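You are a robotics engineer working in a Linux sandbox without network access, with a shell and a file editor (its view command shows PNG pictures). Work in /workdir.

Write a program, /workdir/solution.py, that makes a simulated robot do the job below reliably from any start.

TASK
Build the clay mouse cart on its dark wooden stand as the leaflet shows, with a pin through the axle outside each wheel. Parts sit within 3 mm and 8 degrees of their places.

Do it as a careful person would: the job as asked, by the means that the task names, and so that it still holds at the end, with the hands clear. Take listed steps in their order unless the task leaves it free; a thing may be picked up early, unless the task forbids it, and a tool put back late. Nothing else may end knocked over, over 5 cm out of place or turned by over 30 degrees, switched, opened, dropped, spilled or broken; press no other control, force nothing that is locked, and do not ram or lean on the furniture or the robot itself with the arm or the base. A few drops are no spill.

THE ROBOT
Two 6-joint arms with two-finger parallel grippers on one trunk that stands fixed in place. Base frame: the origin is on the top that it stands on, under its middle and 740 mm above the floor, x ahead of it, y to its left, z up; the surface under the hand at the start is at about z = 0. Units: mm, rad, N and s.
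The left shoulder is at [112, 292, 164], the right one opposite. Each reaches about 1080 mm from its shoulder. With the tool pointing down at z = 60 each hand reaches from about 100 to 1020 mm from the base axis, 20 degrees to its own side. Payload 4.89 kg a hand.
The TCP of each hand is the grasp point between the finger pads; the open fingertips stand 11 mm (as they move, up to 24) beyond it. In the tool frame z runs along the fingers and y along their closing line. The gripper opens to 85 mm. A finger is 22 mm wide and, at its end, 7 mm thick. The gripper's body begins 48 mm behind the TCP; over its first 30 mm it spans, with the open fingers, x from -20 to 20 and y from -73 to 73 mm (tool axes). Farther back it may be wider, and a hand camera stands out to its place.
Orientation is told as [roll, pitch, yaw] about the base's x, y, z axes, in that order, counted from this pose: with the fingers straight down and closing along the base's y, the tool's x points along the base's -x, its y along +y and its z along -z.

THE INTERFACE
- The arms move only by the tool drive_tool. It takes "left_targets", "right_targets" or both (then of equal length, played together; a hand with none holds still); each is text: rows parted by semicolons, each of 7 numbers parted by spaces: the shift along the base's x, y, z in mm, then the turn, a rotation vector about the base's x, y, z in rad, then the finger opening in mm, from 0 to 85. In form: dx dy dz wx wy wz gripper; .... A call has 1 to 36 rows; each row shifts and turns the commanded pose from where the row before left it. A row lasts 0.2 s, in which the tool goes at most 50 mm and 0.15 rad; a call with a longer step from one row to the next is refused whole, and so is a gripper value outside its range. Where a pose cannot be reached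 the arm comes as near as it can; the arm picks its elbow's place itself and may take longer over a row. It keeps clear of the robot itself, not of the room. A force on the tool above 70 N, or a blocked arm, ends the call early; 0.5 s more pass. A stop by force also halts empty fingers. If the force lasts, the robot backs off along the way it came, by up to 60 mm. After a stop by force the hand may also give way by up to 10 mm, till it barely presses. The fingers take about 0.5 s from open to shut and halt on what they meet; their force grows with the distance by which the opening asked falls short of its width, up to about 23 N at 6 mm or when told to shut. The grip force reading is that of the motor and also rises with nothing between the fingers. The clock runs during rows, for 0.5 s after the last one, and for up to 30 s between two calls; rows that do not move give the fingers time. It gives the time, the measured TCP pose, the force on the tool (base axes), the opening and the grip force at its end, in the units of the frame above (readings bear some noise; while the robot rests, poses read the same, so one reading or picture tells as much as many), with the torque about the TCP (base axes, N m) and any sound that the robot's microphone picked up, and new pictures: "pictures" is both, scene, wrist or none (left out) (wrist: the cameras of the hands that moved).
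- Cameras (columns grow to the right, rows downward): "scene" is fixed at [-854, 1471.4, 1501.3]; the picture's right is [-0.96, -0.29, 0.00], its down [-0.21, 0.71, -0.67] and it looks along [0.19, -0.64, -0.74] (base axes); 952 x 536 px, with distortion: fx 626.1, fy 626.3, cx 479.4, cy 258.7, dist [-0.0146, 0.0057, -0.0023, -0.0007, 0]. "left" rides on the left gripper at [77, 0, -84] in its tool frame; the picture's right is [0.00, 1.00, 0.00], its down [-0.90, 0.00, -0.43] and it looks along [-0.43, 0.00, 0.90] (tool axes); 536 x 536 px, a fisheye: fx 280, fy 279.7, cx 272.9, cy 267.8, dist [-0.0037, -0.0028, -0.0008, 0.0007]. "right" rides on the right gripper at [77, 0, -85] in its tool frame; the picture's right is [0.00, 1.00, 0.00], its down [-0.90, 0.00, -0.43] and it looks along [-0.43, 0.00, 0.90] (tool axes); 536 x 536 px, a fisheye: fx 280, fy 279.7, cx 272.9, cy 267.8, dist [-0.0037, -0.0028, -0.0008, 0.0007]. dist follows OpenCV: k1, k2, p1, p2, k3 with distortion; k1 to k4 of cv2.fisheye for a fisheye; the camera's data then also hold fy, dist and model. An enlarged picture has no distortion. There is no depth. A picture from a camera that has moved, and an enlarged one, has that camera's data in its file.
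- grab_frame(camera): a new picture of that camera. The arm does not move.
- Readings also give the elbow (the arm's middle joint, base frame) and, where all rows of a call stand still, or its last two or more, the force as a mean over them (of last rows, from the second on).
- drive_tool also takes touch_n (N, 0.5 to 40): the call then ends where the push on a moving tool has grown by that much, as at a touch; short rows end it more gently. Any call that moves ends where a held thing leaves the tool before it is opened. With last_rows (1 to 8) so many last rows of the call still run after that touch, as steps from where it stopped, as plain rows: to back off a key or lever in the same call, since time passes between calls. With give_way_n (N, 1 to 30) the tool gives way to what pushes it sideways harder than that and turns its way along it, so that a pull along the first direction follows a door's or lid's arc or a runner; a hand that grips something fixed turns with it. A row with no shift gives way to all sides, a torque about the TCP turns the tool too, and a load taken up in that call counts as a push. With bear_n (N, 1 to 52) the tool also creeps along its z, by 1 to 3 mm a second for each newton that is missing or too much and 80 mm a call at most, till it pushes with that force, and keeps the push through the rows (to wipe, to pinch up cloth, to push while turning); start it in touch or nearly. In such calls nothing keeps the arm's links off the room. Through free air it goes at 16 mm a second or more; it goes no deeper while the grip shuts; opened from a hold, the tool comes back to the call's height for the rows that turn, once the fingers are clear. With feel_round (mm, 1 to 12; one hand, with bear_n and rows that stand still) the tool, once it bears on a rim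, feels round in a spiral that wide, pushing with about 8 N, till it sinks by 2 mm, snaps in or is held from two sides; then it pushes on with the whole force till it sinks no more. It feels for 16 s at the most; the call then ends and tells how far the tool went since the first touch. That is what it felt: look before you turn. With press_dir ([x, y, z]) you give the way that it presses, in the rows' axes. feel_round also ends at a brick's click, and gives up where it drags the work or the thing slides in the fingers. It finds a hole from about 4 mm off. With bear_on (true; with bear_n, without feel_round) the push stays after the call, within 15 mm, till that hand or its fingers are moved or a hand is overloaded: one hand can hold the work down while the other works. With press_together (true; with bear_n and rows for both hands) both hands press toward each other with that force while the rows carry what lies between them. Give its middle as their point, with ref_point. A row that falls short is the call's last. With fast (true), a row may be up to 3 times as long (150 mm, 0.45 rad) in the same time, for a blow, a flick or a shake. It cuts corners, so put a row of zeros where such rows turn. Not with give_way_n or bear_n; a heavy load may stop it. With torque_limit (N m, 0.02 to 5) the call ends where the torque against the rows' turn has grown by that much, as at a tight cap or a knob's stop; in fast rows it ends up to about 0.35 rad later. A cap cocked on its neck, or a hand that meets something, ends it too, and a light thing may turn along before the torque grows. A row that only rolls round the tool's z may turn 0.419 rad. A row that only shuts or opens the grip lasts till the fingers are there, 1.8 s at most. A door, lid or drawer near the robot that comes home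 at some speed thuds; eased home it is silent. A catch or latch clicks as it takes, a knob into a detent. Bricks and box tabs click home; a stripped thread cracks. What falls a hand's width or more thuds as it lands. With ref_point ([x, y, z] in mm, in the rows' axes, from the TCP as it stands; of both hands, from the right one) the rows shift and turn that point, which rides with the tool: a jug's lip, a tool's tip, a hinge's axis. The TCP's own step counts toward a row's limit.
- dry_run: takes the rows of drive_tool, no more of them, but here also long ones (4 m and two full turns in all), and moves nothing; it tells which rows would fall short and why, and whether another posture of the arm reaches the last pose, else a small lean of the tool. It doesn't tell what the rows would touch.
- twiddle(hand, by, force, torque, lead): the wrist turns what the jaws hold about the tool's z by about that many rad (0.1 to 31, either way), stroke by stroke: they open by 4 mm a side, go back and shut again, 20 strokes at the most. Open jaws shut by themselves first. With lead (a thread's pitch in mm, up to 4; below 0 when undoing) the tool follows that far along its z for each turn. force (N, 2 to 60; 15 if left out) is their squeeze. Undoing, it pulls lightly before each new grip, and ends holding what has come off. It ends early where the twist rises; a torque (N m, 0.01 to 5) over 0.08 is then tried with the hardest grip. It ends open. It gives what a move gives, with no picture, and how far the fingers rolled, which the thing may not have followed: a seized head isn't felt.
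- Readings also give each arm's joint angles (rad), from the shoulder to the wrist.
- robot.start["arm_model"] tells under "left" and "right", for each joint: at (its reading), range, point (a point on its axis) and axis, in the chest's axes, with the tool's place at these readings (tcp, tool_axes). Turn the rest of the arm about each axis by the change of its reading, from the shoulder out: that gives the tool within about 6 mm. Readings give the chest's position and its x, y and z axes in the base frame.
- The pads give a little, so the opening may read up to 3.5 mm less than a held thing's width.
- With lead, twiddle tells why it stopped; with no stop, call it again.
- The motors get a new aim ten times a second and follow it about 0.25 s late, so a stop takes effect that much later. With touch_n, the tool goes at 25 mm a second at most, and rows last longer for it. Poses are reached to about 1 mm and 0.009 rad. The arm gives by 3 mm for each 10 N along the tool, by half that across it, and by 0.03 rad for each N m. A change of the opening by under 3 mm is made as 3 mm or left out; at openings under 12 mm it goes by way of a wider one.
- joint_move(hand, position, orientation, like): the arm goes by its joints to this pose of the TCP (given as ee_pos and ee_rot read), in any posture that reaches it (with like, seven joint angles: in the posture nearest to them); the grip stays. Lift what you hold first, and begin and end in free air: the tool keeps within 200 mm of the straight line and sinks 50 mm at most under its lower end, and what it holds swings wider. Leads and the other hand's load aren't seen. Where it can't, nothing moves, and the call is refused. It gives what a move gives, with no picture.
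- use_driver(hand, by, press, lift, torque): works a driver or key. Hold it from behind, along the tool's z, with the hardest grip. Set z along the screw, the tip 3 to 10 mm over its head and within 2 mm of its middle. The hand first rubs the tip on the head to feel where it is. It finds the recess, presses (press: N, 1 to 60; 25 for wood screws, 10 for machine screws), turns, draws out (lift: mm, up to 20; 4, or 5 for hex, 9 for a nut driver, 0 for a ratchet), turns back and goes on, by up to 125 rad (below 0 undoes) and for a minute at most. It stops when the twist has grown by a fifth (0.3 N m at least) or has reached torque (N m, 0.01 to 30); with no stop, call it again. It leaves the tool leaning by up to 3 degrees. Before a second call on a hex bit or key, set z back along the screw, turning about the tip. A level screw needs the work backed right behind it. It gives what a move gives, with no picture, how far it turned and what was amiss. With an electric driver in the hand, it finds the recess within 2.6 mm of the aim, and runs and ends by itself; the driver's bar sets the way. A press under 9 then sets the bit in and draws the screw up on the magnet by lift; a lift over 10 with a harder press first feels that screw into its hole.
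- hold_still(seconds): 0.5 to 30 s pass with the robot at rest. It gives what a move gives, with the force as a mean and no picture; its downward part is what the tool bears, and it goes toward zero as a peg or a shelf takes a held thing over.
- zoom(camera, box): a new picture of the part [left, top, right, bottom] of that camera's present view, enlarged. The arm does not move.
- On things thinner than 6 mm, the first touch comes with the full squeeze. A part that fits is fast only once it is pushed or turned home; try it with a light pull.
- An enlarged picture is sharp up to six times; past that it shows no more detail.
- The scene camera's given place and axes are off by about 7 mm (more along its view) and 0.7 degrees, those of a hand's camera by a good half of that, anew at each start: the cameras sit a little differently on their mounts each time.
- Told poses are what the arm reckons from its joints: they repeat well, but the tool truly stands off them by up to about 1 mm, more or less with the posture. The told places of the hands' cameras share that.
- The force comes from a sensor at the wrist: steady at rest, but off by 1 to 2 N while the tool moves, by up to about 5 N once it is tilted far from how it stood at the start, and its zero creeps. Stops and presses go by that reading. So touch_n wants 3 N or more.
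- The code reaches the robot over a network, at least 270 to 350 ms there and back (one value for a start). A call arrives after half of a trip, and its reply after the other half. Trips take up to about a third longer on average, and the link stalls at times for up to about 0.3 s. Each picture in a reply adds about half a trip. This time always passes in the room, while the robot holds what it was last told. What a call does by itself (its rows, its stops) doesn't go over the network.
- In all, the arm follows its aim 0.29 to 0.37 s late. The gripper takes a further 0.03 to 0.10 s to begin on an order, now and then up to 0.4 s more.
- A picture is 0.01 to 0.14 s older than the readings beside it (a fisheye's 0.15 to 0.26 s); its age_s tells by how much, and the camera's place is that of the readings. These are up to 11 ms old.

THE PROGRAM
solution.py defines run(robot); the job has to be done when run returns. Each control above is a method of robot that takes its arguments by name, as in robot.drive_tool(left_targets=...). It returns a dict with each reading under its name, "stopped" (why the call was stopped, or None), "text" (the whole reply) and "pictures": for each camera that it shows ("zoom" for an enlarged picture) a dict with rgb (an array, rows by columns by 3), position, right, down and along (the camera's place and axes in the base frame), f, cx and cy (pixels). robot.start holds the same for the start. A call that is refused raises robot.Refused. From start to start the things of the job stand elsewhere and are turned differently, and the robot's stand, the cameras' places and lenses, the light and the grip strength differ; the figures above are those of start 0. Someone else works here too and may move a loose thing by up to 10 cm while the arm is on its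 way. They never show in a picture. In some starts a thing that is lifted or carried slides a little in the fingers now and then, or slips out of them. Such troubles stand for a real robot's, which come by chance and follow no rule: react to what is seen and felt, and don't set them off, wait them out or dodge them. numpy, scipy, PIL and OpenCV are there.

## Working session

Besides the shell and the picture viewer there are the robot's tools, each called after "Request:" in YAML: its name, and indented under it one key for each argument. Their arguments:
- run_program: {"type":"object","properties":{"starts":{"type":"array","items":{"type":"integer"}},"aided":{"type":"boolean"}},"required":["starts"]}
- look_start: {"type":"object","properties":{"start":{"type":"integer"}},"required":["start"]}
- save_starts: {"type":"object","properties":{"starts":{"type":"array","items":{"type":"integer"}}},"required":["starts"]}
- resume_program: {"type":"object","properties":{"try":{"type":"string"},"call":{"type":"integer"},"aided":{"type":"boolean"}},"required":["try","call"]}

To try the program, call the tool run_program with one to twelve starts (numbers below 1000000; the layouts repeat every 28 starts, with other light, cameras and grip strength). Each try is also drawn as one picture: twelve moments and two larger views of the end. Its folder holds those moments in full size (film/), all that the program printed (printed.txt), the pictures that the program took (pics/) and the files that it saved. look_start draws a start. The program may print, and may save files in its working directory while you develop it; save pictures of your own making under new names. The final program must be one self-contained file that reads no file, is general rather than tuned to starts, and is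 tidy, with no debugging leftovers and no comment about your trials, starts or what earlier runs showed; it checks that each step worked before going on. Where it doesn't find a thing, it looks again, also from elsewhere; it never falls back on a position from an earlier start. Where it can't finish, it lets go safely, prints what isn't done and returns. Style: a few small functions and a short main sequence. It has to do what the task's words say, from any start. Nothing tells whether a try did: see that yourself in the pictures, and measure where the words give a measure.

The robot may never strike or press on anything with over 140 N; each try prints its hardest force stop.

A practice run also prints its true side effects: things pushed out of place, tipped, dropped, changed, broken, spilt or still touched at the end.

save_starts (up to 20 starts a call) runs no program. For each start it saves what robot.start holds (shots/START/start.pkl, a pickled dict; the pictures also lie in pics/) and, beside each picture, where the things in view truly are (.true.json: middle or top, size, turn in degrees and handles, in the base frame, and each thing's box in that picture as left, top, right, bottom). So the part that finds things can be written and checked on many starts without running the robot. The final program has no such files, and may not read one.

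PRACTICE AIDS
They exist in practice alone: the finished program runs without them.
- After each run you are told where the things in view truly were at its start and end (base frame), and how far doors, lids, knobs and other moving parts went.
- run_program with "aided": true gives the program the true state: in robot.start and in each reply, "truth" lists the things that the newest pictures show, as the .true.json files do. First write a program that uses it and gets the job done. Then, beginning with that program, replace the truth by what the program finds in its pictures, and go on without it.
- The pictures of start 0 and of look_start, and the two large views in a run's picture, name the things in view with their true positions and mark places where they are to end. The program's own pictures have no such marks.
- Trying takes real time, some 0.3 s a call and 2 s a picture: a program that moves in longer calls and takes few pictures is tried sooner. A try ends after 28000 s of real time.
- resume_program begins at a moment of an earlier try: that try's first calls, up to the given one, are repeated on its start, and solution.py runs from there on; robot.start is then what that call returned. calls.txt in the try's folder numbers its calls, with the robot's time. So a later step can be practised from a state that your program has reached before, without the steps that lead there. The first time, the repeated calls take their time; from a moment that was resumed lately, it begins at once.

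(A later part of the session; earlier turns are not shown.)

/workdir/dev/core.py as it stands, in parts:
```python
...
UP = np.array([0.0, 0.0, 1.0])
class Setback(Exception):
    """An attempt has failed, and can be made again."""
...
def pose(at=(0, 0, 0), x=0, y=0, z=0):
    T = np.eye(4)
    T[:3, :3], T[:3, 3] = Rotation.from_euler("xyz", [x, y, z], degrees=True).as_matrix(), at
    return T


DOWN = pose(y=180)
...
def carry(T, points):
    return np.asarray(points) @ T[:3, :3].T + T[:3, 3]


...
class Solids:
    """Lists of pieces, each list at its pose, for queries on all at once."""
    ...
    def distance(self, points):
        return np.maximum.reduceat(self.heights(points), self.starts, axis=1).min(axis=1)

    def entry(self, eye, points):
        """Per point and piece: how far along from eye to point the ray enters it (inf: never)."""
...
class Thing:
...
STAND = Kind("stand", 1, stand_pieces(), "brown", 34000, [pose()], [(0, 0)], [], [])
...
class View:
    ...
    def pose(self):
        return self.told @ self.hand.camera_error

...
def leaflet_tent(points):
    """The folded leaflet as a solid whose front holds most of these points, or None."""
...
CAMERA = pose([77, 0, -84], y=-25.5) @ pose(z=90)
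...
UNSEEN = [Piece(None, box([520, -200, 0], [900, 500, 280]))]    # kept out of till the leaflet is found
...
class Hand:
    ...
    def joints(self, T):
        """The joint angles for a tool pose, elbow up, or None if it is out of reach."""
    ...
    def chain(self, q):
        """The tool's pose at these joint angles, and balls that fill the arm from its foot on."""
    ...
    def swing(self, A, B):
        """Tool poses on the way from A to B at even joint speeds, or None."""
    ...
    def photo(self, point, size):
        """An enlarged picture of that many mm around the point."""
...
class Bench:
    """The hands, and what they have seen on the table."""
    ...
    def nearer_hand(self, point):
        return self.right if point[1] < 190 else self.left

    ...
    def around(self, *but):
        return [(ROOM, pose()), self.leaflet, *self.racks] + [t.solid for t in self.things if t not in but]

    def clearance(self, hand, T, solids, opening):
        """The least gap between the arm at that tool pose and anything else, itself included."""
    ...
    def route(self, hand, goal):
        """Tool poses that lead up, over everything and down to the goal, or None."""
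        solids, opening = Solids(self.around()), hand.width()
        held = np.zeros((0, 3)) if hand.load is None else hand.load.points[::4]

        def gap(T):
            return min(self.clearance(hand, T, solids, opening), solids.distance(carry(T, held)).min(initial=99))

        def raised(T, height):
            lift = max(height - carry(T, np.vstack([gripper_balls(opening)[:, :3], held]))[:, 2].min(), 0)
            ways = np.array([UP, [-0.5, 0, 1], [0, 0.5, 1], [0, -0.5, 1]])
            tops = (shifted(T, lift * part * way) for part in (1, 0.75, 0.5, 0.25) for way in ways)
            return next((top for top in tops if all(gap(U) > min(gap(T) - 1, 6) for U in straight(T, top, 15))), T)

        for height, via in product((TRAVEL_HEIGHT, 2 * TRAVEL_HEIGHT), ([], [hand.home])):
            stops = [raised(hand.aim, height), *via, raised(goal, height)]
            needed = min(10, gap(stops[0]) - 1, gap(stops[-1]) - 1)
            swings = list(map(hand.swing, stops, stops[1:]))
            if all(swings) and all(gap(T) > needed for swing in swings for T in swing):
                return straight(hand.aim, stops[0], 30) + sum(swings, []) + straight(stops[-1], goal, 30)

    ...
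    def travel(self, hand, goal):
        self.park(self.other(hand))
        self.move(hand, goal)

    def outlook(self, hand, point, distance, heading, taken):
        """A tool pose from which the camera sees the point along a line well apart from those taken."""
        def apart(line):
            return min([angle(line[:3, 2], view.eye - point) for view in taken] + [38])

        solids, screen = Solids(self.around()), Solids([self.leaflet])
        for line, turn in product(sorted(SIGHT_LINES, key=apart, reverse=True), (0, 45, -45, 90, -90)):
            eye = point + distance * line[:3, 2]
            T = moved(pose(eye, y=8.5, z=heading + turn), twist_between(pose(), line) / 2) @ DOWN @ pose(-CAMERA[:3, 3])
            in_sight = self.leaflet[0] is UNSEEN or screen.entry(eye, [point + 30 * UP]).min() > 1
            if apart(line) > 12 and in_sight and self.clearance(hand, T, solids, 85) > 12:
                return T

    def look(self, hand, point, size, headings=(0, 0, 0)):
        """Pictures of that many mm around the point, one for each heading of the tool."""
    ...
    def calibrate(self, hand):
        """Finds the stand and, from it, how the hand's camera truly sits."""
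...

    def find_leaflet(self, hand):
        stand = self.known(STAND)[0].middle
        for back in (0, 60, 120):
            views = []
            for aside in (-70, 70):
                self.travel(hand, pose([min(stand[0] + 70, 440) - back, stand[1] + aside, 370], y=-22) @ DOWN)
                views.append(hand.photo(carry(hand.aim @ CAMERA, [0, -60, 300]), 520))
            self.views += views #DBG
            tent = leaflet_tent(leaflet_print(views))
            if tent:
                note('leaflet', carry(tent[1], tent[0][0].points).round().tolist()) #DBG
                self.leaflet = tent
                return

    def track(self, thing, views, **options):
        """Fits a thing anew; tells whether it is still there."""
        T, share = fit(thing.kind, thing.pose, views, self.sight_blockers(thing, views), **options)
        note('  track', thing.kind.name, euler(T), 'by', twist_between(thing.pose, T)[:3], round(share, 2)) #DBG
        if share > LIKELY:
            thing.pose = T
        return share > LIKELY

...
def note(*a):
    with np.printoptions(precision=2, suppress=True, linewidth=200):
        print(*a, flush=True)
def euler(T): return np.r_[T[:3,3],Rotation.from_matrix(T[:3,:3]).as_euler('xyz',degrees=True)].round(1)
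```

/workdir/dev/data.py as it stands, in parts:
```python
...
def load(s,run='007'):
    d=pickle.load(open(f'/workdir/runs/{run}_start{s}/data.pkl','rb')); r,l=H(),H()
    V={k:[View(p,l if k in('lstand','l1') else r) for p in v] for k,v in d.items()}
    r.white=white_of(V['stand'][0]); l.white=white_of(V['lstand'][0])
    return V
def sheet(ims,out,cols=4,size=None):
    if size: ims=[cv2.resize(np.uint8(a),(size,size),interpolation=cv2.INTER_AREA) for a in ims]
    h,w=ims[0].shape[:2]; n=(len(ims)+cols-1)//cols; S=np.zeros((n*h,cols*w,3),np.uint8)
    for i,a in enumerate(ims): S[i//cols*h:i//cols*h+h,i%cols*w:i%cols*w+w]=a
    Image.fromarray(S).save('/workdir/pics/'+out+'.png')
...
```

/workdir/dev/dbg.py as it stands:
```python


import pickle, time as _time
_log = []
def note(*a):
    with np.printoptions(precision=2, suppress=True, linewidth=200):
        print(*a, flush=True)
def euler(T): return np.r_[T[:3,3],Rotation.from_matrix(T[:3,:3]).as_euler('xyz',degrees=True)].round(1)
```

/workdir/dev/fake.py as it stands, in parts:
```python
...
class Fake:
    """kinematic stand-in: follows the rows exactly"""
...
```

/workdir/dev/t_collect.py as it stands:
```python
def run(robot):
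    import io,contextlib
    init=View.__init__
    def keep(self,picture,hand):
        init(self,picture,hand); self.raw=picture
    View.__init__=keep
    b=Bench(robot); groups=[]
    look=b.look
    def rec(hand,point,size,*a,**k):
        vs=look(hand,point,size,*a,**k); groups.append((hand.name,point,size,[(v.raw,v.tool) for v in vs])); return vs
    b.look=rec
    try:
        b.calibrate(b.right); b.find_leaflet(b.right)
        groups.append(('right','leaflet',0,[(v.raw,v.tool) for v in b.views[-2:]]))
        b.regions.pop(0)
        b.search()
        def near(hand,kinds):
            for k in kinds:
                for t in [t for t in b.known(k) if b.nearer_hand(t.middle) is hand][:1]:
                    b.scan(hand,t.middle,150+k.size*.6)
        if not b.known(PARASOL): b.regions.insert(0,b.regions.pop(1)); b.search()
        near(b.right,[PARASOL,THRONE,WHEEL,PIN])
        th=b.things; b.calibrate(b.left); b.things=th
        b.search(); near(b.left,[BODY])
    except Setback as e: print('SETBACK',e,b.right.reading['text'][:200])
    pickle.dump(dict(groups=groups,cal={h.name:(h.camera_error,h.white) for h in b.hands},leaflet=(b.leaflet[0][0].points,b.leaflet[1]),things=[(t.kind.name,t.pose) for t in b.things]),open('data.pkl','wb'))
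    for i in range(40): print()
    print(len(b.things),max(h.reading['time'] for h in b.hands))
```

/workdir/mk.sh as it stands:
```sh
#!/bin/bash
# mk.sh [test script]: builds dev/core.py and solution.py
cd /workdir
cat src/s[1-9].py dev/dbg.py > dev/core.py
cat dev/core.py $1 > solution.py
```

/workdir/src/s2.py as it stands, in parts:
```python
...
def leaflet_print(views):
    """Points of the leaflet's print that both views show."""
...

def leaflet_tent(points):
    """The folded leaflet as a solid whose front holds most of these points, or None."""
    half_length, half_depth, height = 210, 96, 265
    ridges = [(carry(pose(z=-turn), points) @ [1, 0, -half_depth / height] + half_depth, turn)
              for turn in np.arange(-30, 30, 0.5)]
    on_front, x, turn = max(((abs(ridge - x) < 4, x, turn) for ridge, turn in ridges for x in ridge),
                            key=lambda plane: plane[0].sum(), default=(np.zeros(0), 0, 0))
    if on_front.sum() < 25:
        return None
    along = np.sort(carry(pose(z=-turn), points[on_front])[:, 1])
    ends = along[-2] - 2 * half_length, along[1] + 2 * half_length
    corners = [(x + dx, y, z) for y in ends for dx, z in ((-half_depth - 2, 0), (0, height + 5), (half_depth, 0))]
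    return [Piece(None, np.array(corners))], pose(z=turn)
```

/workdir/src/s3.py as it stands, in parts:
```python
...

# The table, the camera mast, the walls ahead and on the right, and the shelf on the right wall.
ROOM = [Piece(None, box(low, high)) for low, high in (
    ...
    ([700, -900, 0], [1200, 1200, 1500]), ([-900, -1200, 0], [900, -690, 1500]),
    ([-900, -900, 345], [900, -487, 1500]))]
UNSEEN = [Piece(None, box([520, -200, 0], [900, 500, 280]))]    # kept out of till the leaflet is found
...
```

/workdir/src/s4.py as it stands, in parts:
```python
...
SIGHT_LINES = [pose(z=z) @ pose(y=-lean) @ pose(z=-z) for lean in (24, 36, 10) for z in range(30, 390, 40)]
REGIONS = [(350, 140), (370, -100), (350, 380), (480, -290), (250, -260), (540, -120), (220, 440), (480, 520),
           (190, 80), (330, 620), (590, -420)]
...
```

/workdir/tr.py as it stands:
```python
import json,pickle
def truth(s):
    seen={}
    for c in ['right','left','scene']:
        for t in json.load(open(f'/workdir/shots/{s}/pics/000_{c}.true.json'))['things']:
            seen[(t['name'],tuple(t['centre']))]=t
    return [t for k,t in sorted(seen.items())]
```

```bash
cd /workdir/dev; cat > t0b.py <<'E'
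from core import *
from fake import Fake
b=Bench(Fake(0))
b.things=[Thing(STAND,pose([346,103,1],z=185))]
b.leaflet=leaflet_tent(np.array([[640-96+z*96/265,y,z] for y in range(-60,300,20) for z in (50,100,200)]))
h=b.right; S=Solids(b.around())
A=pose([414,261,253],-12,8,-2)@DOWN; B=b.outlook(h,b.regions[1],345,0,[])
print(euler(B@DOWN))
for T in [A]+h.swing(A,B)+h.swing(B,h.home): print(euler(T@DOWN),b.clearance(h,T,S,85),h.joints(T).round(2))
print(b.clearance(b.left,b.left.aim,S,85),b.clearance(b.left,b.left.home,S,85))
E
python t0b.py
```

```text
[ 392.3 -213.9  257.3   11.3    4.3    1.3]
[414. 261. 253. -12.   8.  -2.] 27.887672424316406 [ 0.92  0.92  0.42  1.09  1.56 -0.94]
[438.7 229.6 269.4 -10.5   8.9  -1.9] 33.25325012207031 [ 0.86  0.84  0.53  1.13  1.58 -0.88]
[459.3 195.9 284.1  -8.9   9.6  -1.8] 46.13218688964844 [ 0.81  0.76  0.64  1.17  1.59 -0.82]
[475.8 160.6 296.7  -7.2  10.1  -1.6] 46.32695007324219 [ 0.75  0.68  0.75  1.21  1.6  -0.76]
[488.1 124.  307.2  -5.5  10.5  -1.4] 46.65089416503906 [ 0.69  0.59  0.85  1.25  1.62 -0.7 ]
[496.1  86.9 315.4  -3.8  10.7  -1.1] 69.40652465820312 [ 0.64  0.51  0.96  1.29  1.63 -0.64]
[500.   49.7 321.2  -2.1  10.8  -0.8] 86.696044921875 [ 0.58  0.43  1.07  1.33  1.65 -0.58]
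[ 4.999e+02  1.300e+01  3.246e+02 -4.000e-01  1.070e+01 -5.000e-01] 87.344482421875 [ 0.52  0.35  1.18  1.37  1.66 -0.52]
[ 4.960e+02 -2.270e+01  3.255e+02  1.300e+00  1.040e+01 -3.000e-01] 69.84945678710938 [ 0.47  0.27  1.29  1.41  1.67 -0.47]
[488.6 -57.  323.7   3.   10.    0. ] 51.1666259765625 [ 0.41  0.19  1.4   1.45  1.69 -0.41]
[ 4.780e+02 -8.940e+01  3.193e+02  4.600e+00  9.400e+00  3.000e-01] 35.6175537109375 [ 0.35  0.11  1.51  1.49  1.7  -0.35]
[ 464.6 -119.7  312.2    6.1    8.6    0.5] 23.480682373046875 [ 0.3   0.03  1.61  1.53  1.72 -0.29]
[ 448.9 -147.4  302.5    7.5    7.7    0.8] 14.96685791015625 [ 0.24 -0.05  1.72  1.57  1.73 -0.23]
[ 431.3 -172.5  290.     8.9    6.7    1. ] 10.21514892578125 [ 0.18 -0.14  1.83  1.61  1.74 -0.17]
[ 412.3 -194.6  275.    10.2    5.5    1.1] 9.290374755859375 [ 0.13 -0.22  1.94  1.65  1.76 -0.11]
[ 392.3 -213.9  257.3   11.3    4.3    1.3] 12.181915283203125 [ 0.07 -0.3   2.05  1.69  1.77 -0.05]
[ 396.4 -229.   280.3    7.5    2.9    0.8] 11.584442138671875 [ 0.07 -0.31  2.    1.64  1.7  -0.06]
[ 399.  -244.4  304.5    3.7    1.5    0.4] 10.971435546875 [ 0.07 -0.32  1.94  1.6   1.64 -0.07]
[ 400. -260.  330.    0.   -0.    0.] 10.34307861328125 [ 0.08 -0.34  1.89  1.55  1.57 -0.08]
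53.20074462890625 106.0
```

```bash
cd /workdir; python - <<'E'
s=open('src/s4.py').read()
s=s.replace('needed = min(10, gap(stops[0]) - 1, gap(stops[-1]) - 1)','needed = min(4, gap(stops[0]) - 1, gap(stops[-1]) - 1)')
i=s.index('    def find_leaflet'); j=s.index('    def track')
s=s[:i]+'''    def find_leaflet(self, hand):
        """Returns two pictures that show the leaflet, if there are such."""
        for x, y in ((410, 140), (340, 140), (410, 0), (340, 280)):
            views = []
            for aside in (-70, 70):
                self.travel(hand, pose([x, y + aside, 370], y=-22) @ DOWN)
                views.append(hand.photo(carry(hand.aim @ CAMERA, [0, -60, 300]), 520))
            if leaflet_tent(views):
                return views
        raise Setback("the leaflet is not in sight")

    def get_bearings(self):
        views = self.find_leaflet(self.right)
        self.leaflet = leaflet_tent(views)
        self.lv = views #DBG
        for hand in (self.right, self.left):
            self.calibrate(hand)
        self.leaflet = leaflet_tent(views) or self.leaflet
        note('leaflet', carry(self.leaflet[1], self.leaflet[0][0].points).round().tolist()) #DBG

'''+s[j:]
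s=s.replace('''            in_sight = self.leaflet[0] is UNSEEN or screen.entry(eye, [point + 30 * UP]).min() > 1
''','''            in_sight = screen.entry(eye, [point + 30 * UP]).min() > 1
''')
open('src/s4.py','w').write(s)
s=open('src/s2.py').read()
s=s.replace('''def leaflet_tent(points):
    """The folded leaflet as a solid whose front holds most of these points, or None."""
    half_length, half_depth, height = 210, 96, 265
''','''def leaflet_tent(views):
    """The leaflet, folded like a tent, as a solid whose front holds most of its print; or None."""
    points, half_length, half_depth, height = leaflet_print(views), 210, 96, 265
''')
open('src/s2.py','w').write(s)
s=open('dev/t_collect.py').read()
s=s.replace("b.calibrate(b.right); b.find_leaflet(b.right)","b.get_bearings()").replace("b.views[-2:]","b.lv").replace("        th=b.things; b.calibrate(b.left); b.things=th\n","")
open('dev/t_collect.py','w').write(s)
E
./mk.sh dev/t_collect.py; cd dev; cat > t0.py <<'E'
from core import *
import core
from fake import Fake
import time
core.leaflet_print=lambda v:np.array([[600-96+z*96/265,y,z] for y in range(-60,300,20) for z in (50,100,200)])
for s in (0,):
    b=Bench(Fake(s)); t=time.time()
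    b.leaflet=leaflet_tent(b.find_leaflet(b.right))
    for h in b.hands: print(len(b.look(h,b.regions[0],400,(0,90,-90,0))))
    b.things=[Thing(STAND,pose([346,103,1],z=185))]
    for p in b.regions: print(p,len(b.look(b.nearer_hand(p),p,420)))
    print(time.time()-t,b.right.robot.t)
E
python t0.py 2>&1| cut -c1-110 | head -70
```

```text
   zoom right [107, 63, 439, 410] [410.  70. 370.] [  0. -22.   0.]
   zoom right [107, 63, 439, 410] [410. 210. 370.] [  0. -22.   0.]
   zoom right [158, 110, 428, 381] [312.  81. 255.] [ 6. -2.  0.]
   zoom right [175, 99, 441, 365] [452. 145. 250.] [10.  2. 91.]
   zoom right [137, 112, 409, 389] [350. 194. 257.] [ -0.  -4. -90.]
   zoom right [171, 127, 445, 395] [227. 124. 227.] [ 10.  -6. -45.]
4
Traceback (most recent call last):
  File "/workdir/dev/t0.py", line 9, in <module>
    for h in b.hands: print(len(b.look(h,b.regions[0],400,(0,90,-90,0))))
                                ~~~~~~^^^^^^^^^^^^^^^^^^^^^^^^^^^^^^^^^
  File "/workdir/dev/core.py", line 782, in look
    self.travel(hand, T)
    ~~~~~~~~~~~^^^^^^^^^
  File "/workdir/dev/core.py", line 760, in travel
    self.park(self.other(hand))
    ~~~~~~~~~^^^^^^^^^^^^^^^^^^
  File "/workdir/dev/core.py", line 757, in park
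    self.move(hand, hand.home)
    ~~~~~~~~~^^^^^^^^^^^^^^^^^
  File "/workdir/dev/core.py", line 753, in move
    raise Setback(f"the {hand.name} hand did not get through")
core.Setback: the right hand did not get through
```

```bash
cd /workdir/dev; cat > t0b.py <<'E'
from core import *
import core
from fake import Fake
np.set_printoptions(suppress=True)
b=Bench(Fake(0))
core.leaflet_print=lambda v:np.array([[600-96+z*96/265,y,z] for y in range(-60,300,20) for z in (50,100,200)])
b.leaflet=leaflet_tent(0)
h=b.right; S=Solids(b.around())
A=pose([227,124,227],10,-6,-45)@DOWN
for T in [A]+h.swing(A,h.home): 
    arm=h.chain(h.joints(T))[1]; d=S.distance(arm[:,:3])-arm[:,3]
    print(euler(T@DOWN),round(b.clearance(h,T,S,85)),h.joints(T).round(2),d[5:].argmin()+5,arm[d[5:].argmin()+5].round())
E
python t0b.py
```

```text
[227. 124. 227.  10.  -6. -45.] 33 [ 1.1   0.14  1.78  2.05  1.42 -1.87] 28 [135.  24. 451.  46.]
[259.5  98.4 237.7   8.4  -6.8 -41.5] 50 [ 1.02  0.11  1.78  2.02  1.43 -1.73] 13 [  66. -371.  587.   60.]
[288.9  70.9 247.9   6.8  -7.2 -38. ] 37 [ 0.94  0.07  1.79  1.98  1.44 -1.59] 13 [  61. -384.  588.   60.]
[315.   41.7 257.7   5.2  -7.3 -34.4] 24 [ 0.86  0.03  1.8   1.94  1.45 -1.45] 13 [  54. -397.  589.   60.]
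[337.7  11.3 267.    3.7  -7.2 -30.9] 14 [ 0.79 -0.    1.81  1.9   1.47 -1.32] 13 [  44. -407.  589.   60.]
[357.1 -20.  275.9   2.4  -6.8 -27.4] 5 [ 0.71 -0.04  1.82  1.86  1.48 -1.18] 13 [  34. -416.  589.   60.]
[373.1 -51.8 284.4   1.2  -6.2 -23.9] -2 [ 0.63 -0.08  1.83  1.82  1.49 -1.04] 13 [  21. -423.  588.   60.]
[385.8 -83.7 292.3   0.3  -5.4 -20.4] -8 [ 0.55 -0.12  1.84  1.78  1.5  -0.9 ] 13 [   8. -429.  586.   60.]
[ 395.3 -115.4  299.8   -0.4   -4.5  -17. ] -10 [ 0.47 -0.15  1.85  1.75  1.51 -0.76] 13 [  -7. -431.  584.   60.]
[ 401.7 -146.5  306.8   -0.8   -3.5  -13.5] -11 [ 0.39 -0.19  1.86  1.71  1.52 -0.63] 13 [ -22. -432.  581.   60.]
[ 405.1 -176.8  313.4   -0.9   -2.5  -10.1] -9 [ 0.31 -0.23  1.86  1.67  1.54 -0.49] 13 [ -37. -430.  578.   60.]
[ 405.9 -206.   319.4   -0.9   -1.6   -6.8] -5 [ 0.23 -0.26  1.87  1.63  1.55 -0.35] 13 [ -53. -426.  574.   60.]
[ 404.1 -233.8  325.    -0.5   -0.7   -3.4] 1 [ 0.15 -0.3   1.88  1.59  1.56 -0.21] 13 [ -68. -420.  570.   60.]
[ 400. -260.  330.    0.   -0.    0.] 10 [ 0.08 -0.34  1.89  1.55  1.57 -0.08] 13 [ -82. -411.  565.   60.]
```

```bash
cd /workdir/dev; python - <<'E'
from data import *
import json
ims=[]
for s in (1,15):
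    p=pickle.load(open(f'/workdir/shots/{s}/start.pkl','rb'))['pictures']['scene']
    im=np.ascontiguousarray(p['rgb']); R=np.c_[p['right'],p['down'],p['along']]
    def px(P):
        l=(np.array(P,float)-p['position'])@R; return tuple(np.round([p['cx']+p['f']*l[0]/l[2],p['cy']+p['f']*l[1]/l[2]]).astype(int)*2)
    im=cv2.resize(im,None,fx=2,fy=2,interpolation=cv2.INTER_CUBIC)
    for z in (345,500):
        cv2.line(im,px([-400,-487,z]),px([750,-487,z]),(0,255,255),1)
        for x in range(-400,751,200): cv2.circle(im,px([x,-487,z]),3,(255,0,0),-1)
    ims.append(im[0:600,200:1100])
sheet(ims,'a',2)
E
```

```text
(no output)
```

View /workdir/pics/a.png

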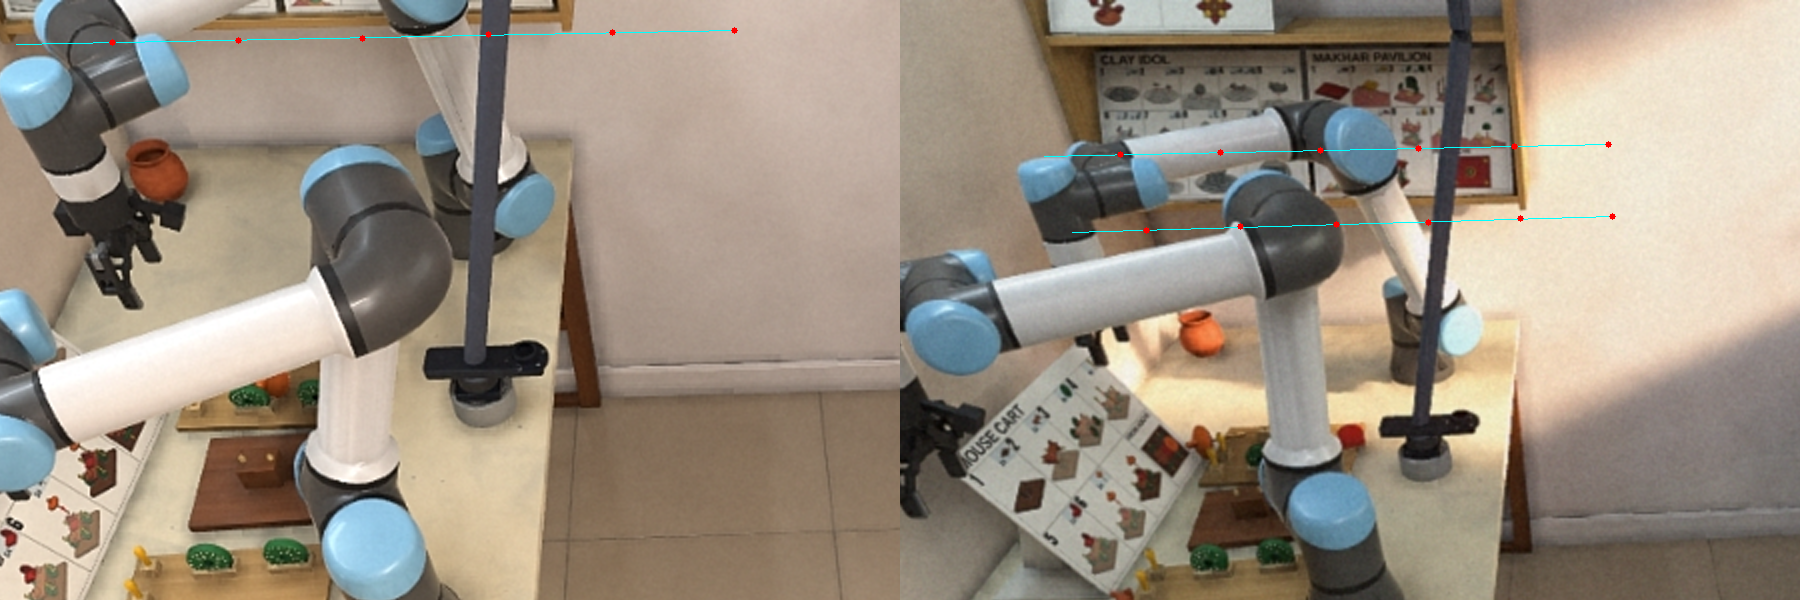

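```bash
cd /workdir; python - <<'E'
s=open('src/s3.py').read()
s=s.replace('''    ([-900, -900, 345], [900, -487, 1500]))]''','''    ([-900, -900, 345], [900, -487, 490]), ([-900, -900, 345], [900, -525, 670]), ([-900, -900, 670], [900, -487, 1500]))]''')
s=s.replace('and the shelf on the right wall','and the shelves on the right wall')
open('src/s3.py','w').write(s)
E
./mk.sh dev/t_collect.py; cd dev; python t0.py 2>&1| cut -c1-110 | sed 's/zoom//' | tail -52 | awk '{ if ($1=="right"||$1=="left") {$2=$3=$4=$5=""}; printf "%s;", $0; if ($1!="right"&&$1!="left") print ""}'
```

```text
right     [312. 81. 255.] [ 6. -2. 0.];right     [452. 145. 250.] [10. 2. 91.];right     [350. 194. 257.] [ -0. -4. -90.];right     [227. 124. 227.] [ 10. -6. -45.];4;
left     [312. 81. 255.] [ 6. -2. 0.];left     [452. 145. 250.] [10. 2. 91.];left     [350. 194. 257.] [ 0. -3. -90.];left     [471. -17. 204.] [17. 14. 3.];4;
right     [308. 79. 264.] [ 6. -2. 0.];right     [499. 125. 249.] [12. 11. 47.];right     [414. 261. 253.] [-12. 8. -2.];[350 140  30] 3;
right     [ 392. -214. 257.] [11. 4. 1.];right     [489. -15. 250.] [12. 10. 92.];right     [356. -7. 261.] [-9. 1. -1.];[ 370 -100   30] 3;
left     [308. 319. 264.] [ 6. -2. 0.];left     [499. 365. 249.] [12. 11. 47.];left     [414. 501. 253.] [-12. 8. -2.];[350 380  30] 3;
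right     [ 558. -260. 263.] [ -8. -1. -91.];right     [ 424. -269. 266.] [-2. -3. -0.];right     [ 498. -275. 281.] [ 2. 4. 90.];[ 480 -290   30] 3;
right     [ 355. -257. 259.] [10. 2. 91.];right     [ 314. -139. 253.] [-12. 8. -2.];right     [ 464. -185. 203.] [11. 23. 48.];[ 250 -260   30] 3;
[ 540 -120   30] 0;
left     [160. 334. 256.] [ 12. 5. -44.];left     [387. 380. 241.] [ 6. 19. 1.];left     [284. 561. 253.] [-12. 8. -2.];[220 440  30] 3;
left     [438. 459. 264.] [ 6. -2. 0.];left     [557. 675. 243.] [ 8. 18. 92.];left     [540. 418. 238.] [ 6. -8. 90.];[480 520  30] 3;
right     [295. -33. 248.] [12. 12. 2.];right     [331. 172. 244.] [-10. 16. -2.];right     [203. 89. 281.] [-1. 4. -0.];[190  80  30] 3;
left     [269. 604. 266.] [-3. -3. 45.];left     [497. 560. 241.] [ 6. 19. 2.];left     [394. 741. 253.] [-12. 8. -2.];[330 620  30] 3;
right     [ 558. -283. 252.] [-12. 9. 43.];right     [ 590. -307. 239.] [ 0. -10. -90.];right     [ 590. -305. 270.] [-0. 13. 90.];[ 590 -420   30] 3;
1.7698688507080078 187.24999999999852;
```

```bash
cd /workdir; sed -i 's/screen.entry(eye, \[point + 30 \* UP\]).min() > 1/screen.entry(eye, [point]).min() > 0.8/; s/(540, -120)/(520, -140)/' src/s4.py; ./mk.sh dev/t_collect.py
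```

```text
(no output)
```

Request:
run_program:
  starts: [2,4,9,13,15,16,17,18,20,23,26,27]

```text
start 2: the program ran to its end; ended at 134 s after 60 calls; force stops 0; side effects: none; picture: runs/008_start2/film.png
truly, at the start (base frame, mm): wooden cart stand middle [340.0, 158.0, 35.0], turned -92.0 degrees; cart body middle [322.0, 453.0, 48.0], turned -20.0 degrees; green wheel middle [363.0, 307.0, 41.0], turned 178.0 degrees; yellow pin middle [453.0, 355.0, 42.0], turned -92.0 degrees; green wheel middle [338.0, 6.0, 41.0], turned 177.0 degrees; yellow pin middle [427.0, 6.0, 42.0], turned -93.0 degrees; green wheel middle [258.0, 310.0, 41.0], turned 178.0 degrees; yellow pin middle [452.0, 300.0, 42.0], turned -92.0 degrees; green wheel middle [234.0, 11.0, 41.0], turned 177.0 degrees; yellow pin middle [425.0, -49.0, 42.0], turned -93.0 degrees; red throne middle [218.0, -55.0, 38.0], turned 117.0 degrees; orange parasol middle [526.0, -112.0, 46.0], turned -7.0 degrees; cart body board middle [345.0, 418.0, 16.0], turned -92.0 degrees; leaflet middle [605.0, 164.0, 133.0], turned -90.0 degrees; parasol board middle [314.0, -63.0, 17.0], turned -93.0 degrees; cloth middle [326.0, 752.0, 26.0], its own corners [[323.0, 753.0, 1.0], [283.0, 845.0, 10.0], [275.0, 702.0, 16.0], [271.0, 649.0, 1.0]], 20% lying open
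truly, at the end (base frame, mm): wooden cart stand middle [340.0, 158.0, 35.0], turned -92.0 degrees; cart body middle [322.0, 453.0, 48.0], turned -20.0 degrees; green wheel middle [363.0, 307.0, 41.0], turned 178.0 degrees; yellow pin middle [453.0, 355.0, 42.0], turned -92.0 degrees; green wheel middle [338.0, 6.0, 41.0], turned 177.0 degrees; yellow pin middle [427.0, 6.0, 42.0], turned -93.0 degrees; green wheel middle [258.0, 310.0, 41.0], turned 178.0 degrees; yellow pin middle [452.0, 300.0, 42.0], turned -92.0 degrees; green wheel middle [234.0, 11.0, 41.0], turned 177.0 degrees; yellow pin middle [425.0, -49.0, 42.0], turned -93.0 degrees; red throne middle [218.0, -55.0, 38.0], turned 117.0 degrees; orange parasol middle [526.0, -112.0, 46.0], turned -7.0 degrees; cart body board middle [345.0, 418.0, 16.0], turned -92.0 degrees; cloth middle [326.0, 752.0, 26.0], its own corners [[323.0, 753.0, 1.0], [283.0, 845.0, 10.0], [275.0, 702.0, 16.0], [271.0, 649.0, 1.0]], 20% lying open; leaflet middle [515.0, -594.0, 513.0], turned -180.0 degrees; parasol board middle [314.0, -63.0, 17.0], turned -93.0 degrees
ight 4 [340.8 158.    1.6  -0.    0.  177.7] [ 1.2 -0.1 -5.8  0.1 -0.4 -0.5] 0.93
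calibrate left 4 [340.1 158.5   1.8  -0.    0.  177.8] [ 2.   0.5  3.6  0.1 -0.2 -0.1] 0.96
leaflet [[550.0, -60.0, 0.0], [647.0, -55.0, 270.0], [743.0, -50.0, 0.0], [525.0, 409.0, 0.0], [623.0, 414.0, 270.0], [719.0, 419.0, 0.0]]
seen wheel [338.5   6.2  40. ] 89 0.82
seen wheel [233.4  11.2  39.9] 89 0.81
seen pin [427.4   6.6  41. ] 1 0.85
seen pin [424.6 -48.   41.1] 0 0.81
seen pin [404.8 -40.2  95.6] 2 0.25
seen pin [404.9 -40.1  95.5] 2 0.24
seen pin [404.8 -40.2  95.6] 2 0.24
seen pin [404.8 -40.2  95.6] 2 0.24
seen pin [404.9 -40.2  95.6] 2 0.23
seen pin [404.9 -39.7  95.4] 1 0.2
seen throne [218.1 -54.1  36.5] 1 0.99
seen parasol [ 526.2 -111.5   45. ] 135 0.92
  track parasol [ 486.8 -131.4   89.8 -177.8   44.9 -150.6] by [-0.08 -0.86  0.8 ] 0.84
  track wheel [233.8  11.4  40.2  60.   89.3 147.3] by [0.35 0.13 0.38] 0.88
  track throne [218.3 -54.3  10.8  -0.6   0.2  27.5] by [0.33 0.33 0.18] 0.96
  track wheel [ 339.     6.1   40.1  106.1   88.8 -166.8] by [ 0.44 -0.11  0.15] 0.93
  track pin [428.5   7.1  13.5  -0.1  -0.9   2.3] by [0.93 0.63 0.52] 0.94
  track pin [425.6 -47.9  13.1  -0.4  -0.3  43.5] by [ 1.1   0.36 -0.08] 0.95
seen pin [396.5  -2.1  99.1] 2 0.24
seen pin [396.6  -2.   99.3] 3 0.23
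seen pin [396.5  -2.   99.3] 3 0.23
seen pin [396.4  -2.2  98.9] 2 0.23
seen pin [396.5  -2.1  99.3] 2 0.22
seen pin [395.5  -2.4  99.1] 2 0.21
  track pin [427.2   6.7  13.2   0.    0.2   2.7] by [-1.36 -0.33 -0.29] 0.93
  track pin [424.8 -48.1  13.6  -0.3   0.1  43. ] by [-0.75 -0.17  0.53] 0.98
seen body [321.8 453.   43. ] 1 0.41
seen body [321.3 452.8  46. ] 1 0.4
seen body [321.7 453.3  46. ] 1 0.38
seen body [320.7 478.9  16.1] 150 0.32
seen body [328.  477.7  13.5] 179 0.31
seen body [315.9 451.3  22.3] 151 0.29
seen body [322.2 473.5  23.6] 151 0.27
seen body [322.9 450.9  22.1] 180 0.27
seen body [327.2 449.5  31.7] 151 0.26
seen body [327.9 471.9  20. ] 179 0.25
seen body [333.1 470.6  30.8] 150 0.24
seen body [325.8 472.8  27.5] 179 0.24
seen body [319.5 453.2  46.1] 1 0.23
seen body [326.1 470.6  45.7] 0 0.23
seen body [325.4 476.9  19.3] 152 0.22
seen body [319.9 454.6  43.8] 1 0.22
seen body [325.2 469.4  46. ] 1 0.21
seen body [325.7 468.8  45.5] 2 0.21
seen wheel [258.5 310.3  40.5] 90 0.88
seen wheel [363.3 307.7  40.2] 90 0.86
seen pin [451.5 300.9  41.5] 1 0.82
seen pin [453.  355.8  41.9] 1 0.82








































11 133.3

start 4: the program ran to its end; ended at 150 s after 66 calls; force stops 0; side effects: none; picture: runs/008_start4/film.png
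truly, at the start (base frame, mm): wooden cart stand middle [295.0, 160.0, 35.0], turned -90.0 degrees; cart body middle [441.0, 500.0, 48.0], turned -108.0 degrees; green wheel middle [349.0, 311.0, 41.0], turned 176.0 degrees; yellow pin middle [441.0, 354.0, 42.0], turned -94.0 degrees; green wheel middle [359.0, 5.0, 41.0], turned -180.0 degrees; yellow pin middle [448.0, 10.0, 42.0], turned -90.0 degrees; green wheel middle [244.0, 318.0, 41.0], turned 176.0 degrees; yellow pin middle [437.0, 300.0, 42.0], turned -94.0 degrees; green wheel middle [254.0, 5.0, 41.0], turned -180.0 degrees; yellow pin middle [448.0, -45.0, 42.0], turned -90.0 degrees; red throne middle [217.0, -93.0, 38.0], turned 32.0 degrees; orange parasol middle [516.0, -98.0, 46.0], turned -26.0 degrees; leaflet middle [621.0, 150.0, 133.0], turned -94.0 degrees; parasol board middle [338.0, -65.0, 17.0], turned -90.0 degrees; cloth middle [326.0, 752.0, 26.0], its own corners [[323.0, 753.0, 1.0], [283.0, 845.0, 10.0], [275.0, 702.0, 16.0], [271.0, 649.0, 1.0]], 20% lying open; cart body board middle [336.0, 422.0, 16.0], turned -94.0 degrees
truly, at the end (base frame, mm): wooden cart stand middle [295.0, 160.0, 35.0], turned -90.0 degrees; cart body middle [441.0, 500.0, 48.0], turned -108.0 degrees; green wheel middle [349.0, 311.0, 41.0], turned 176.0 degrees; yellow pin middle [441.0, 354.0, 42.0], turned -94.0 degrees; green wheel middle [359.0, 5.0, 41.0], turned -180.0 degrees; yellow pin middle [448.0, 10.0, 42.0], turned -90.0 degrees; green wheel middle [244.0, 318.0, 41.0], turned 176.0 degrees; yellow pin middle [437.0, 300.0, 42.0], turned -94.0 degrees; green wheel middle [254.0, 5.0, 41.0], turned -180.0 degrees; yellow pin middle [448.0, -45.0, 42.0], turned -90.0 degrees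; red throne middle [217.0, -93.0, 38.0], turned 32.0 degrees; orange parasol middle [516.0, -98.0, 46.0], turned -26.0 degrees; cloth middle [326.0, 752.0, 26.0], its own corners [[323.0, 753.0, 1.0], [283.0, 845.0, 10.0], [275.0, 702.0, 16.0], [271.0, 649.0, 1.0]], 20% lying open; cart body board middle [336.0, 422.0, 16.0], turned -94.0 degrees; steel finger bowl middle [638.0, 820.0, 20.0], turned 90.0 degrees; leaflet middle [515.0, -594.0, 513.0], turned -180.0 degrees
calibrate right 4 [295.4 159.2   1.2  -0.   -0.  179.8] [-1.4  1.2 -4.8  0.2  0.2  0.2] 0.95
calibrate left 4 [295.1 159.7   2.2   0.   -0.  179.4] [ 4.9  0.5 -1.3 -0.  -0.5 -0.3] 0.94
leaflet [[534.0, -47.0, 0.0], [632.0, -53.0, 270.0], [727.0, -59.0, 0.0], [560.0, 375.0, 0.0], [657.0, 369.0, 270.0], [753.0, 363.0, 0.0]]
seen wheel [254.3   4.6  39.6] 89 0.81
seen wheel [359.3   4.7  39.5] 89 0.78
seen pin [448.  -45.3  41.6] 0 0.85
seen pin [448.    9.6  40.8] 0 0.81
seen pin [422.4 -36.6  94.5] 1 0.23
seen pin [422.4 -36.6  93.9] 2 0.22
seen pin [422.3 -36.9  99.4] 1 0.22
seen pin [422.4 -36.7  95.3] 1 0.21
seen pin [422.4 -36.8  95.5] 1 0.21
seen pin [422.2 -36.9  99.1] 1 0.21
seen throne [217.  -94.3  36.1] 2 0.95
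seen parasol [515.9 -98.2  45. ] 135 0.89
seen parasol [494.6 -64.   46.8] 134 0.13
  track pin [448.1 -45.7  13.5  -0.2  -0.3  64.3] by [ 0.26 -0.53 -0.17] 0.94
  track pin [447.   11.2  13.2   2.6   0.5  12.3] by [-1.11  1.45  0.43] 0.97
  track parasol [ 527.1 -141.3   88.4 -179.6   45.3  -74.7] by [ 0.23 -0.71 -0.51] 0.9
seen pin [413.2  12.8 -19.4] 55 0.06
seen pin [414.5  14.2 -17.4] 84 0.02
seen pin [418.3  11.3 -14.7] 55 0.0
  track wheel [254.2   4.7  40.5  60.7  89.  151.8] by [-0.16  0.12  0.94] 0.9
  track throne [217.  -93.2  10.5   0.    0.5 -58.1] by [-0.28  0.18  0.2 ] 0.96
  track wheel [ 254.3    4.4   40.    91.3   86.8 -178.7] by [ 0.17 -0.24 -0.53] 0.94
  track pin [448.1 -45.2  12.2  -0.2   0.   64.1] by [-0.01  0.49 -1.28] 0.94
  track pin [447.9   9.5  12.4  -0.3   0.2  12.9] by [ 0.89 -1.68 -0.85] 0.9
  track parasol [ 527.1 -140.9   88.4  178.5   45.3  -77.4] by [0.   0.32 0.03] 0.88
seen body [440.8 499.9  47.4] 0 0.88
seen wheel [243.9 318.8  40.6] 91 0.83
seen wheel [348.6 310.7  40.6] 91 0.8
seen pin [436.5 299.2  41.9] 1 0.86
seen pin [440.9 353.9  41.8] 1 0.82
seen pin [434.4 306.3  58.7] 115 0.25
  track body [453.1 495.9  28.9   0.    0.  161.2] by [-0.54  0.3  -0.03] 0.88








































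12 149.1

start 9: the program ran to its end; ended at 136 s after 60 calls; force stops 0; side effects: none; picture: runs/008_start9/film.png
truly, at the start (base frame, mm): wooden cart stand middle [317.0, 159.0, 35.0], turned -81.0 degrees; cart body middle [297.0, 437.0, 48.0], turned -5.0 degrees; green wheel middle [359.0, 315.0, 41.0], turned -180.0 degrees; yellow pin middle [448.0, 365.0, 42.0], turned -90.0 degrees; green wheel middle [360.0, 4.0, 41.0], turned 180.0 degrees; yellow pin middle [448.0, 8.0, 42.0], turned -90.0 degrees; green wheel middle [254.0, 315.0, 41.0], turned -180.0 degrees; yellow pin middle [448.0, 310.0, 42.0], turned -90.0 degrees; green wheel middle [255.0, 4.0, 41.0], turned 180.0 degrees; yellow pin middle [448.0, -47.0, 42.0], turned -90.0 degrees; red throne middle [295.0, -125.0, 38.0], turned -110.0 degrees; orange parasol middle [455.0, -79.0, 28.0], turned -92.0 degrees; leaflet middle [599.0, 119.0, 133.0], turned -91.0 degrees; cart body board middle [338.0, 425.0, 16.0], turned -90.0 degrees; parasol board middle [338.0, -66.0, 17.0], turned -90.0 degrees; cloth middle [326.0, 752.0, 26.0], its own corners [[322.0, 753.0, 1.0], [282.0, 845.0, 10.0], [275.0, 703.0, 16.0], [270.0, 649.0, 1.0]], 20% lying open
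truly, at the end (base frame, mm): wooden cart stand middle [317.0, 159.0, 35.0], turned -81.0 degrees; cart body middle [297.0, 437.0, 48.0], turned -5.0 degrees; green wheel middle [359.0, 315.0, 41.0], turned -180.0 degrees; yellow pin middle [448.0, 365.0, 42.0], turned -90.0 degrees; green wheel middle [360.0, 4.0, 41.0], turned 180.0 degrees; yellow pin middle [448.0, 8.0, 42.0], turned -90.0 degrees; green wheel middle [254.0, 315.0, 41.0], turned -180.0 degrees; yellow pin middle [448.0, 310.0, 42.0], turned -90.0 degrees; green wheel middle [255.0, 4.0, 41.0], turned 180.0 degrees; yellow pin middle [448.0, -47.0, 42.0], turned -90.0 degrees; red throne middle [295.0, -125.0, 38.0], turned -110.0 degrees; orange parasol middle [455.0, -79.0, 28.0], turned -92.0 degrees; cart body board middle [338.0, 425.0, 16.0], turned -90.0 degrees; cloth middle [326.0, 752.0, 26.0], its own corners [[322.0, 753.0, 1.0], [282.0, 845.0, 10.0], [275.0, 703.0, 16.0], [270.0, 649.0, 1.0]], 20% lying open; leaflet middle [515.0, -594.0, 513.0], turned -180.0 degrees; parasol board middle [338.0, -66.0, 17.0], turned -90.0 degrees
1   0.31] 0.91
  track pin [448.7   7.2  14.1   0.3   0.9 137.4] by [-0.1  -0.26  0.46] 0.88
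seen pin [458.9 -32.7  86.5] 3 0.16
seen pin [458.7 -32.6  86.3] 3 0.16
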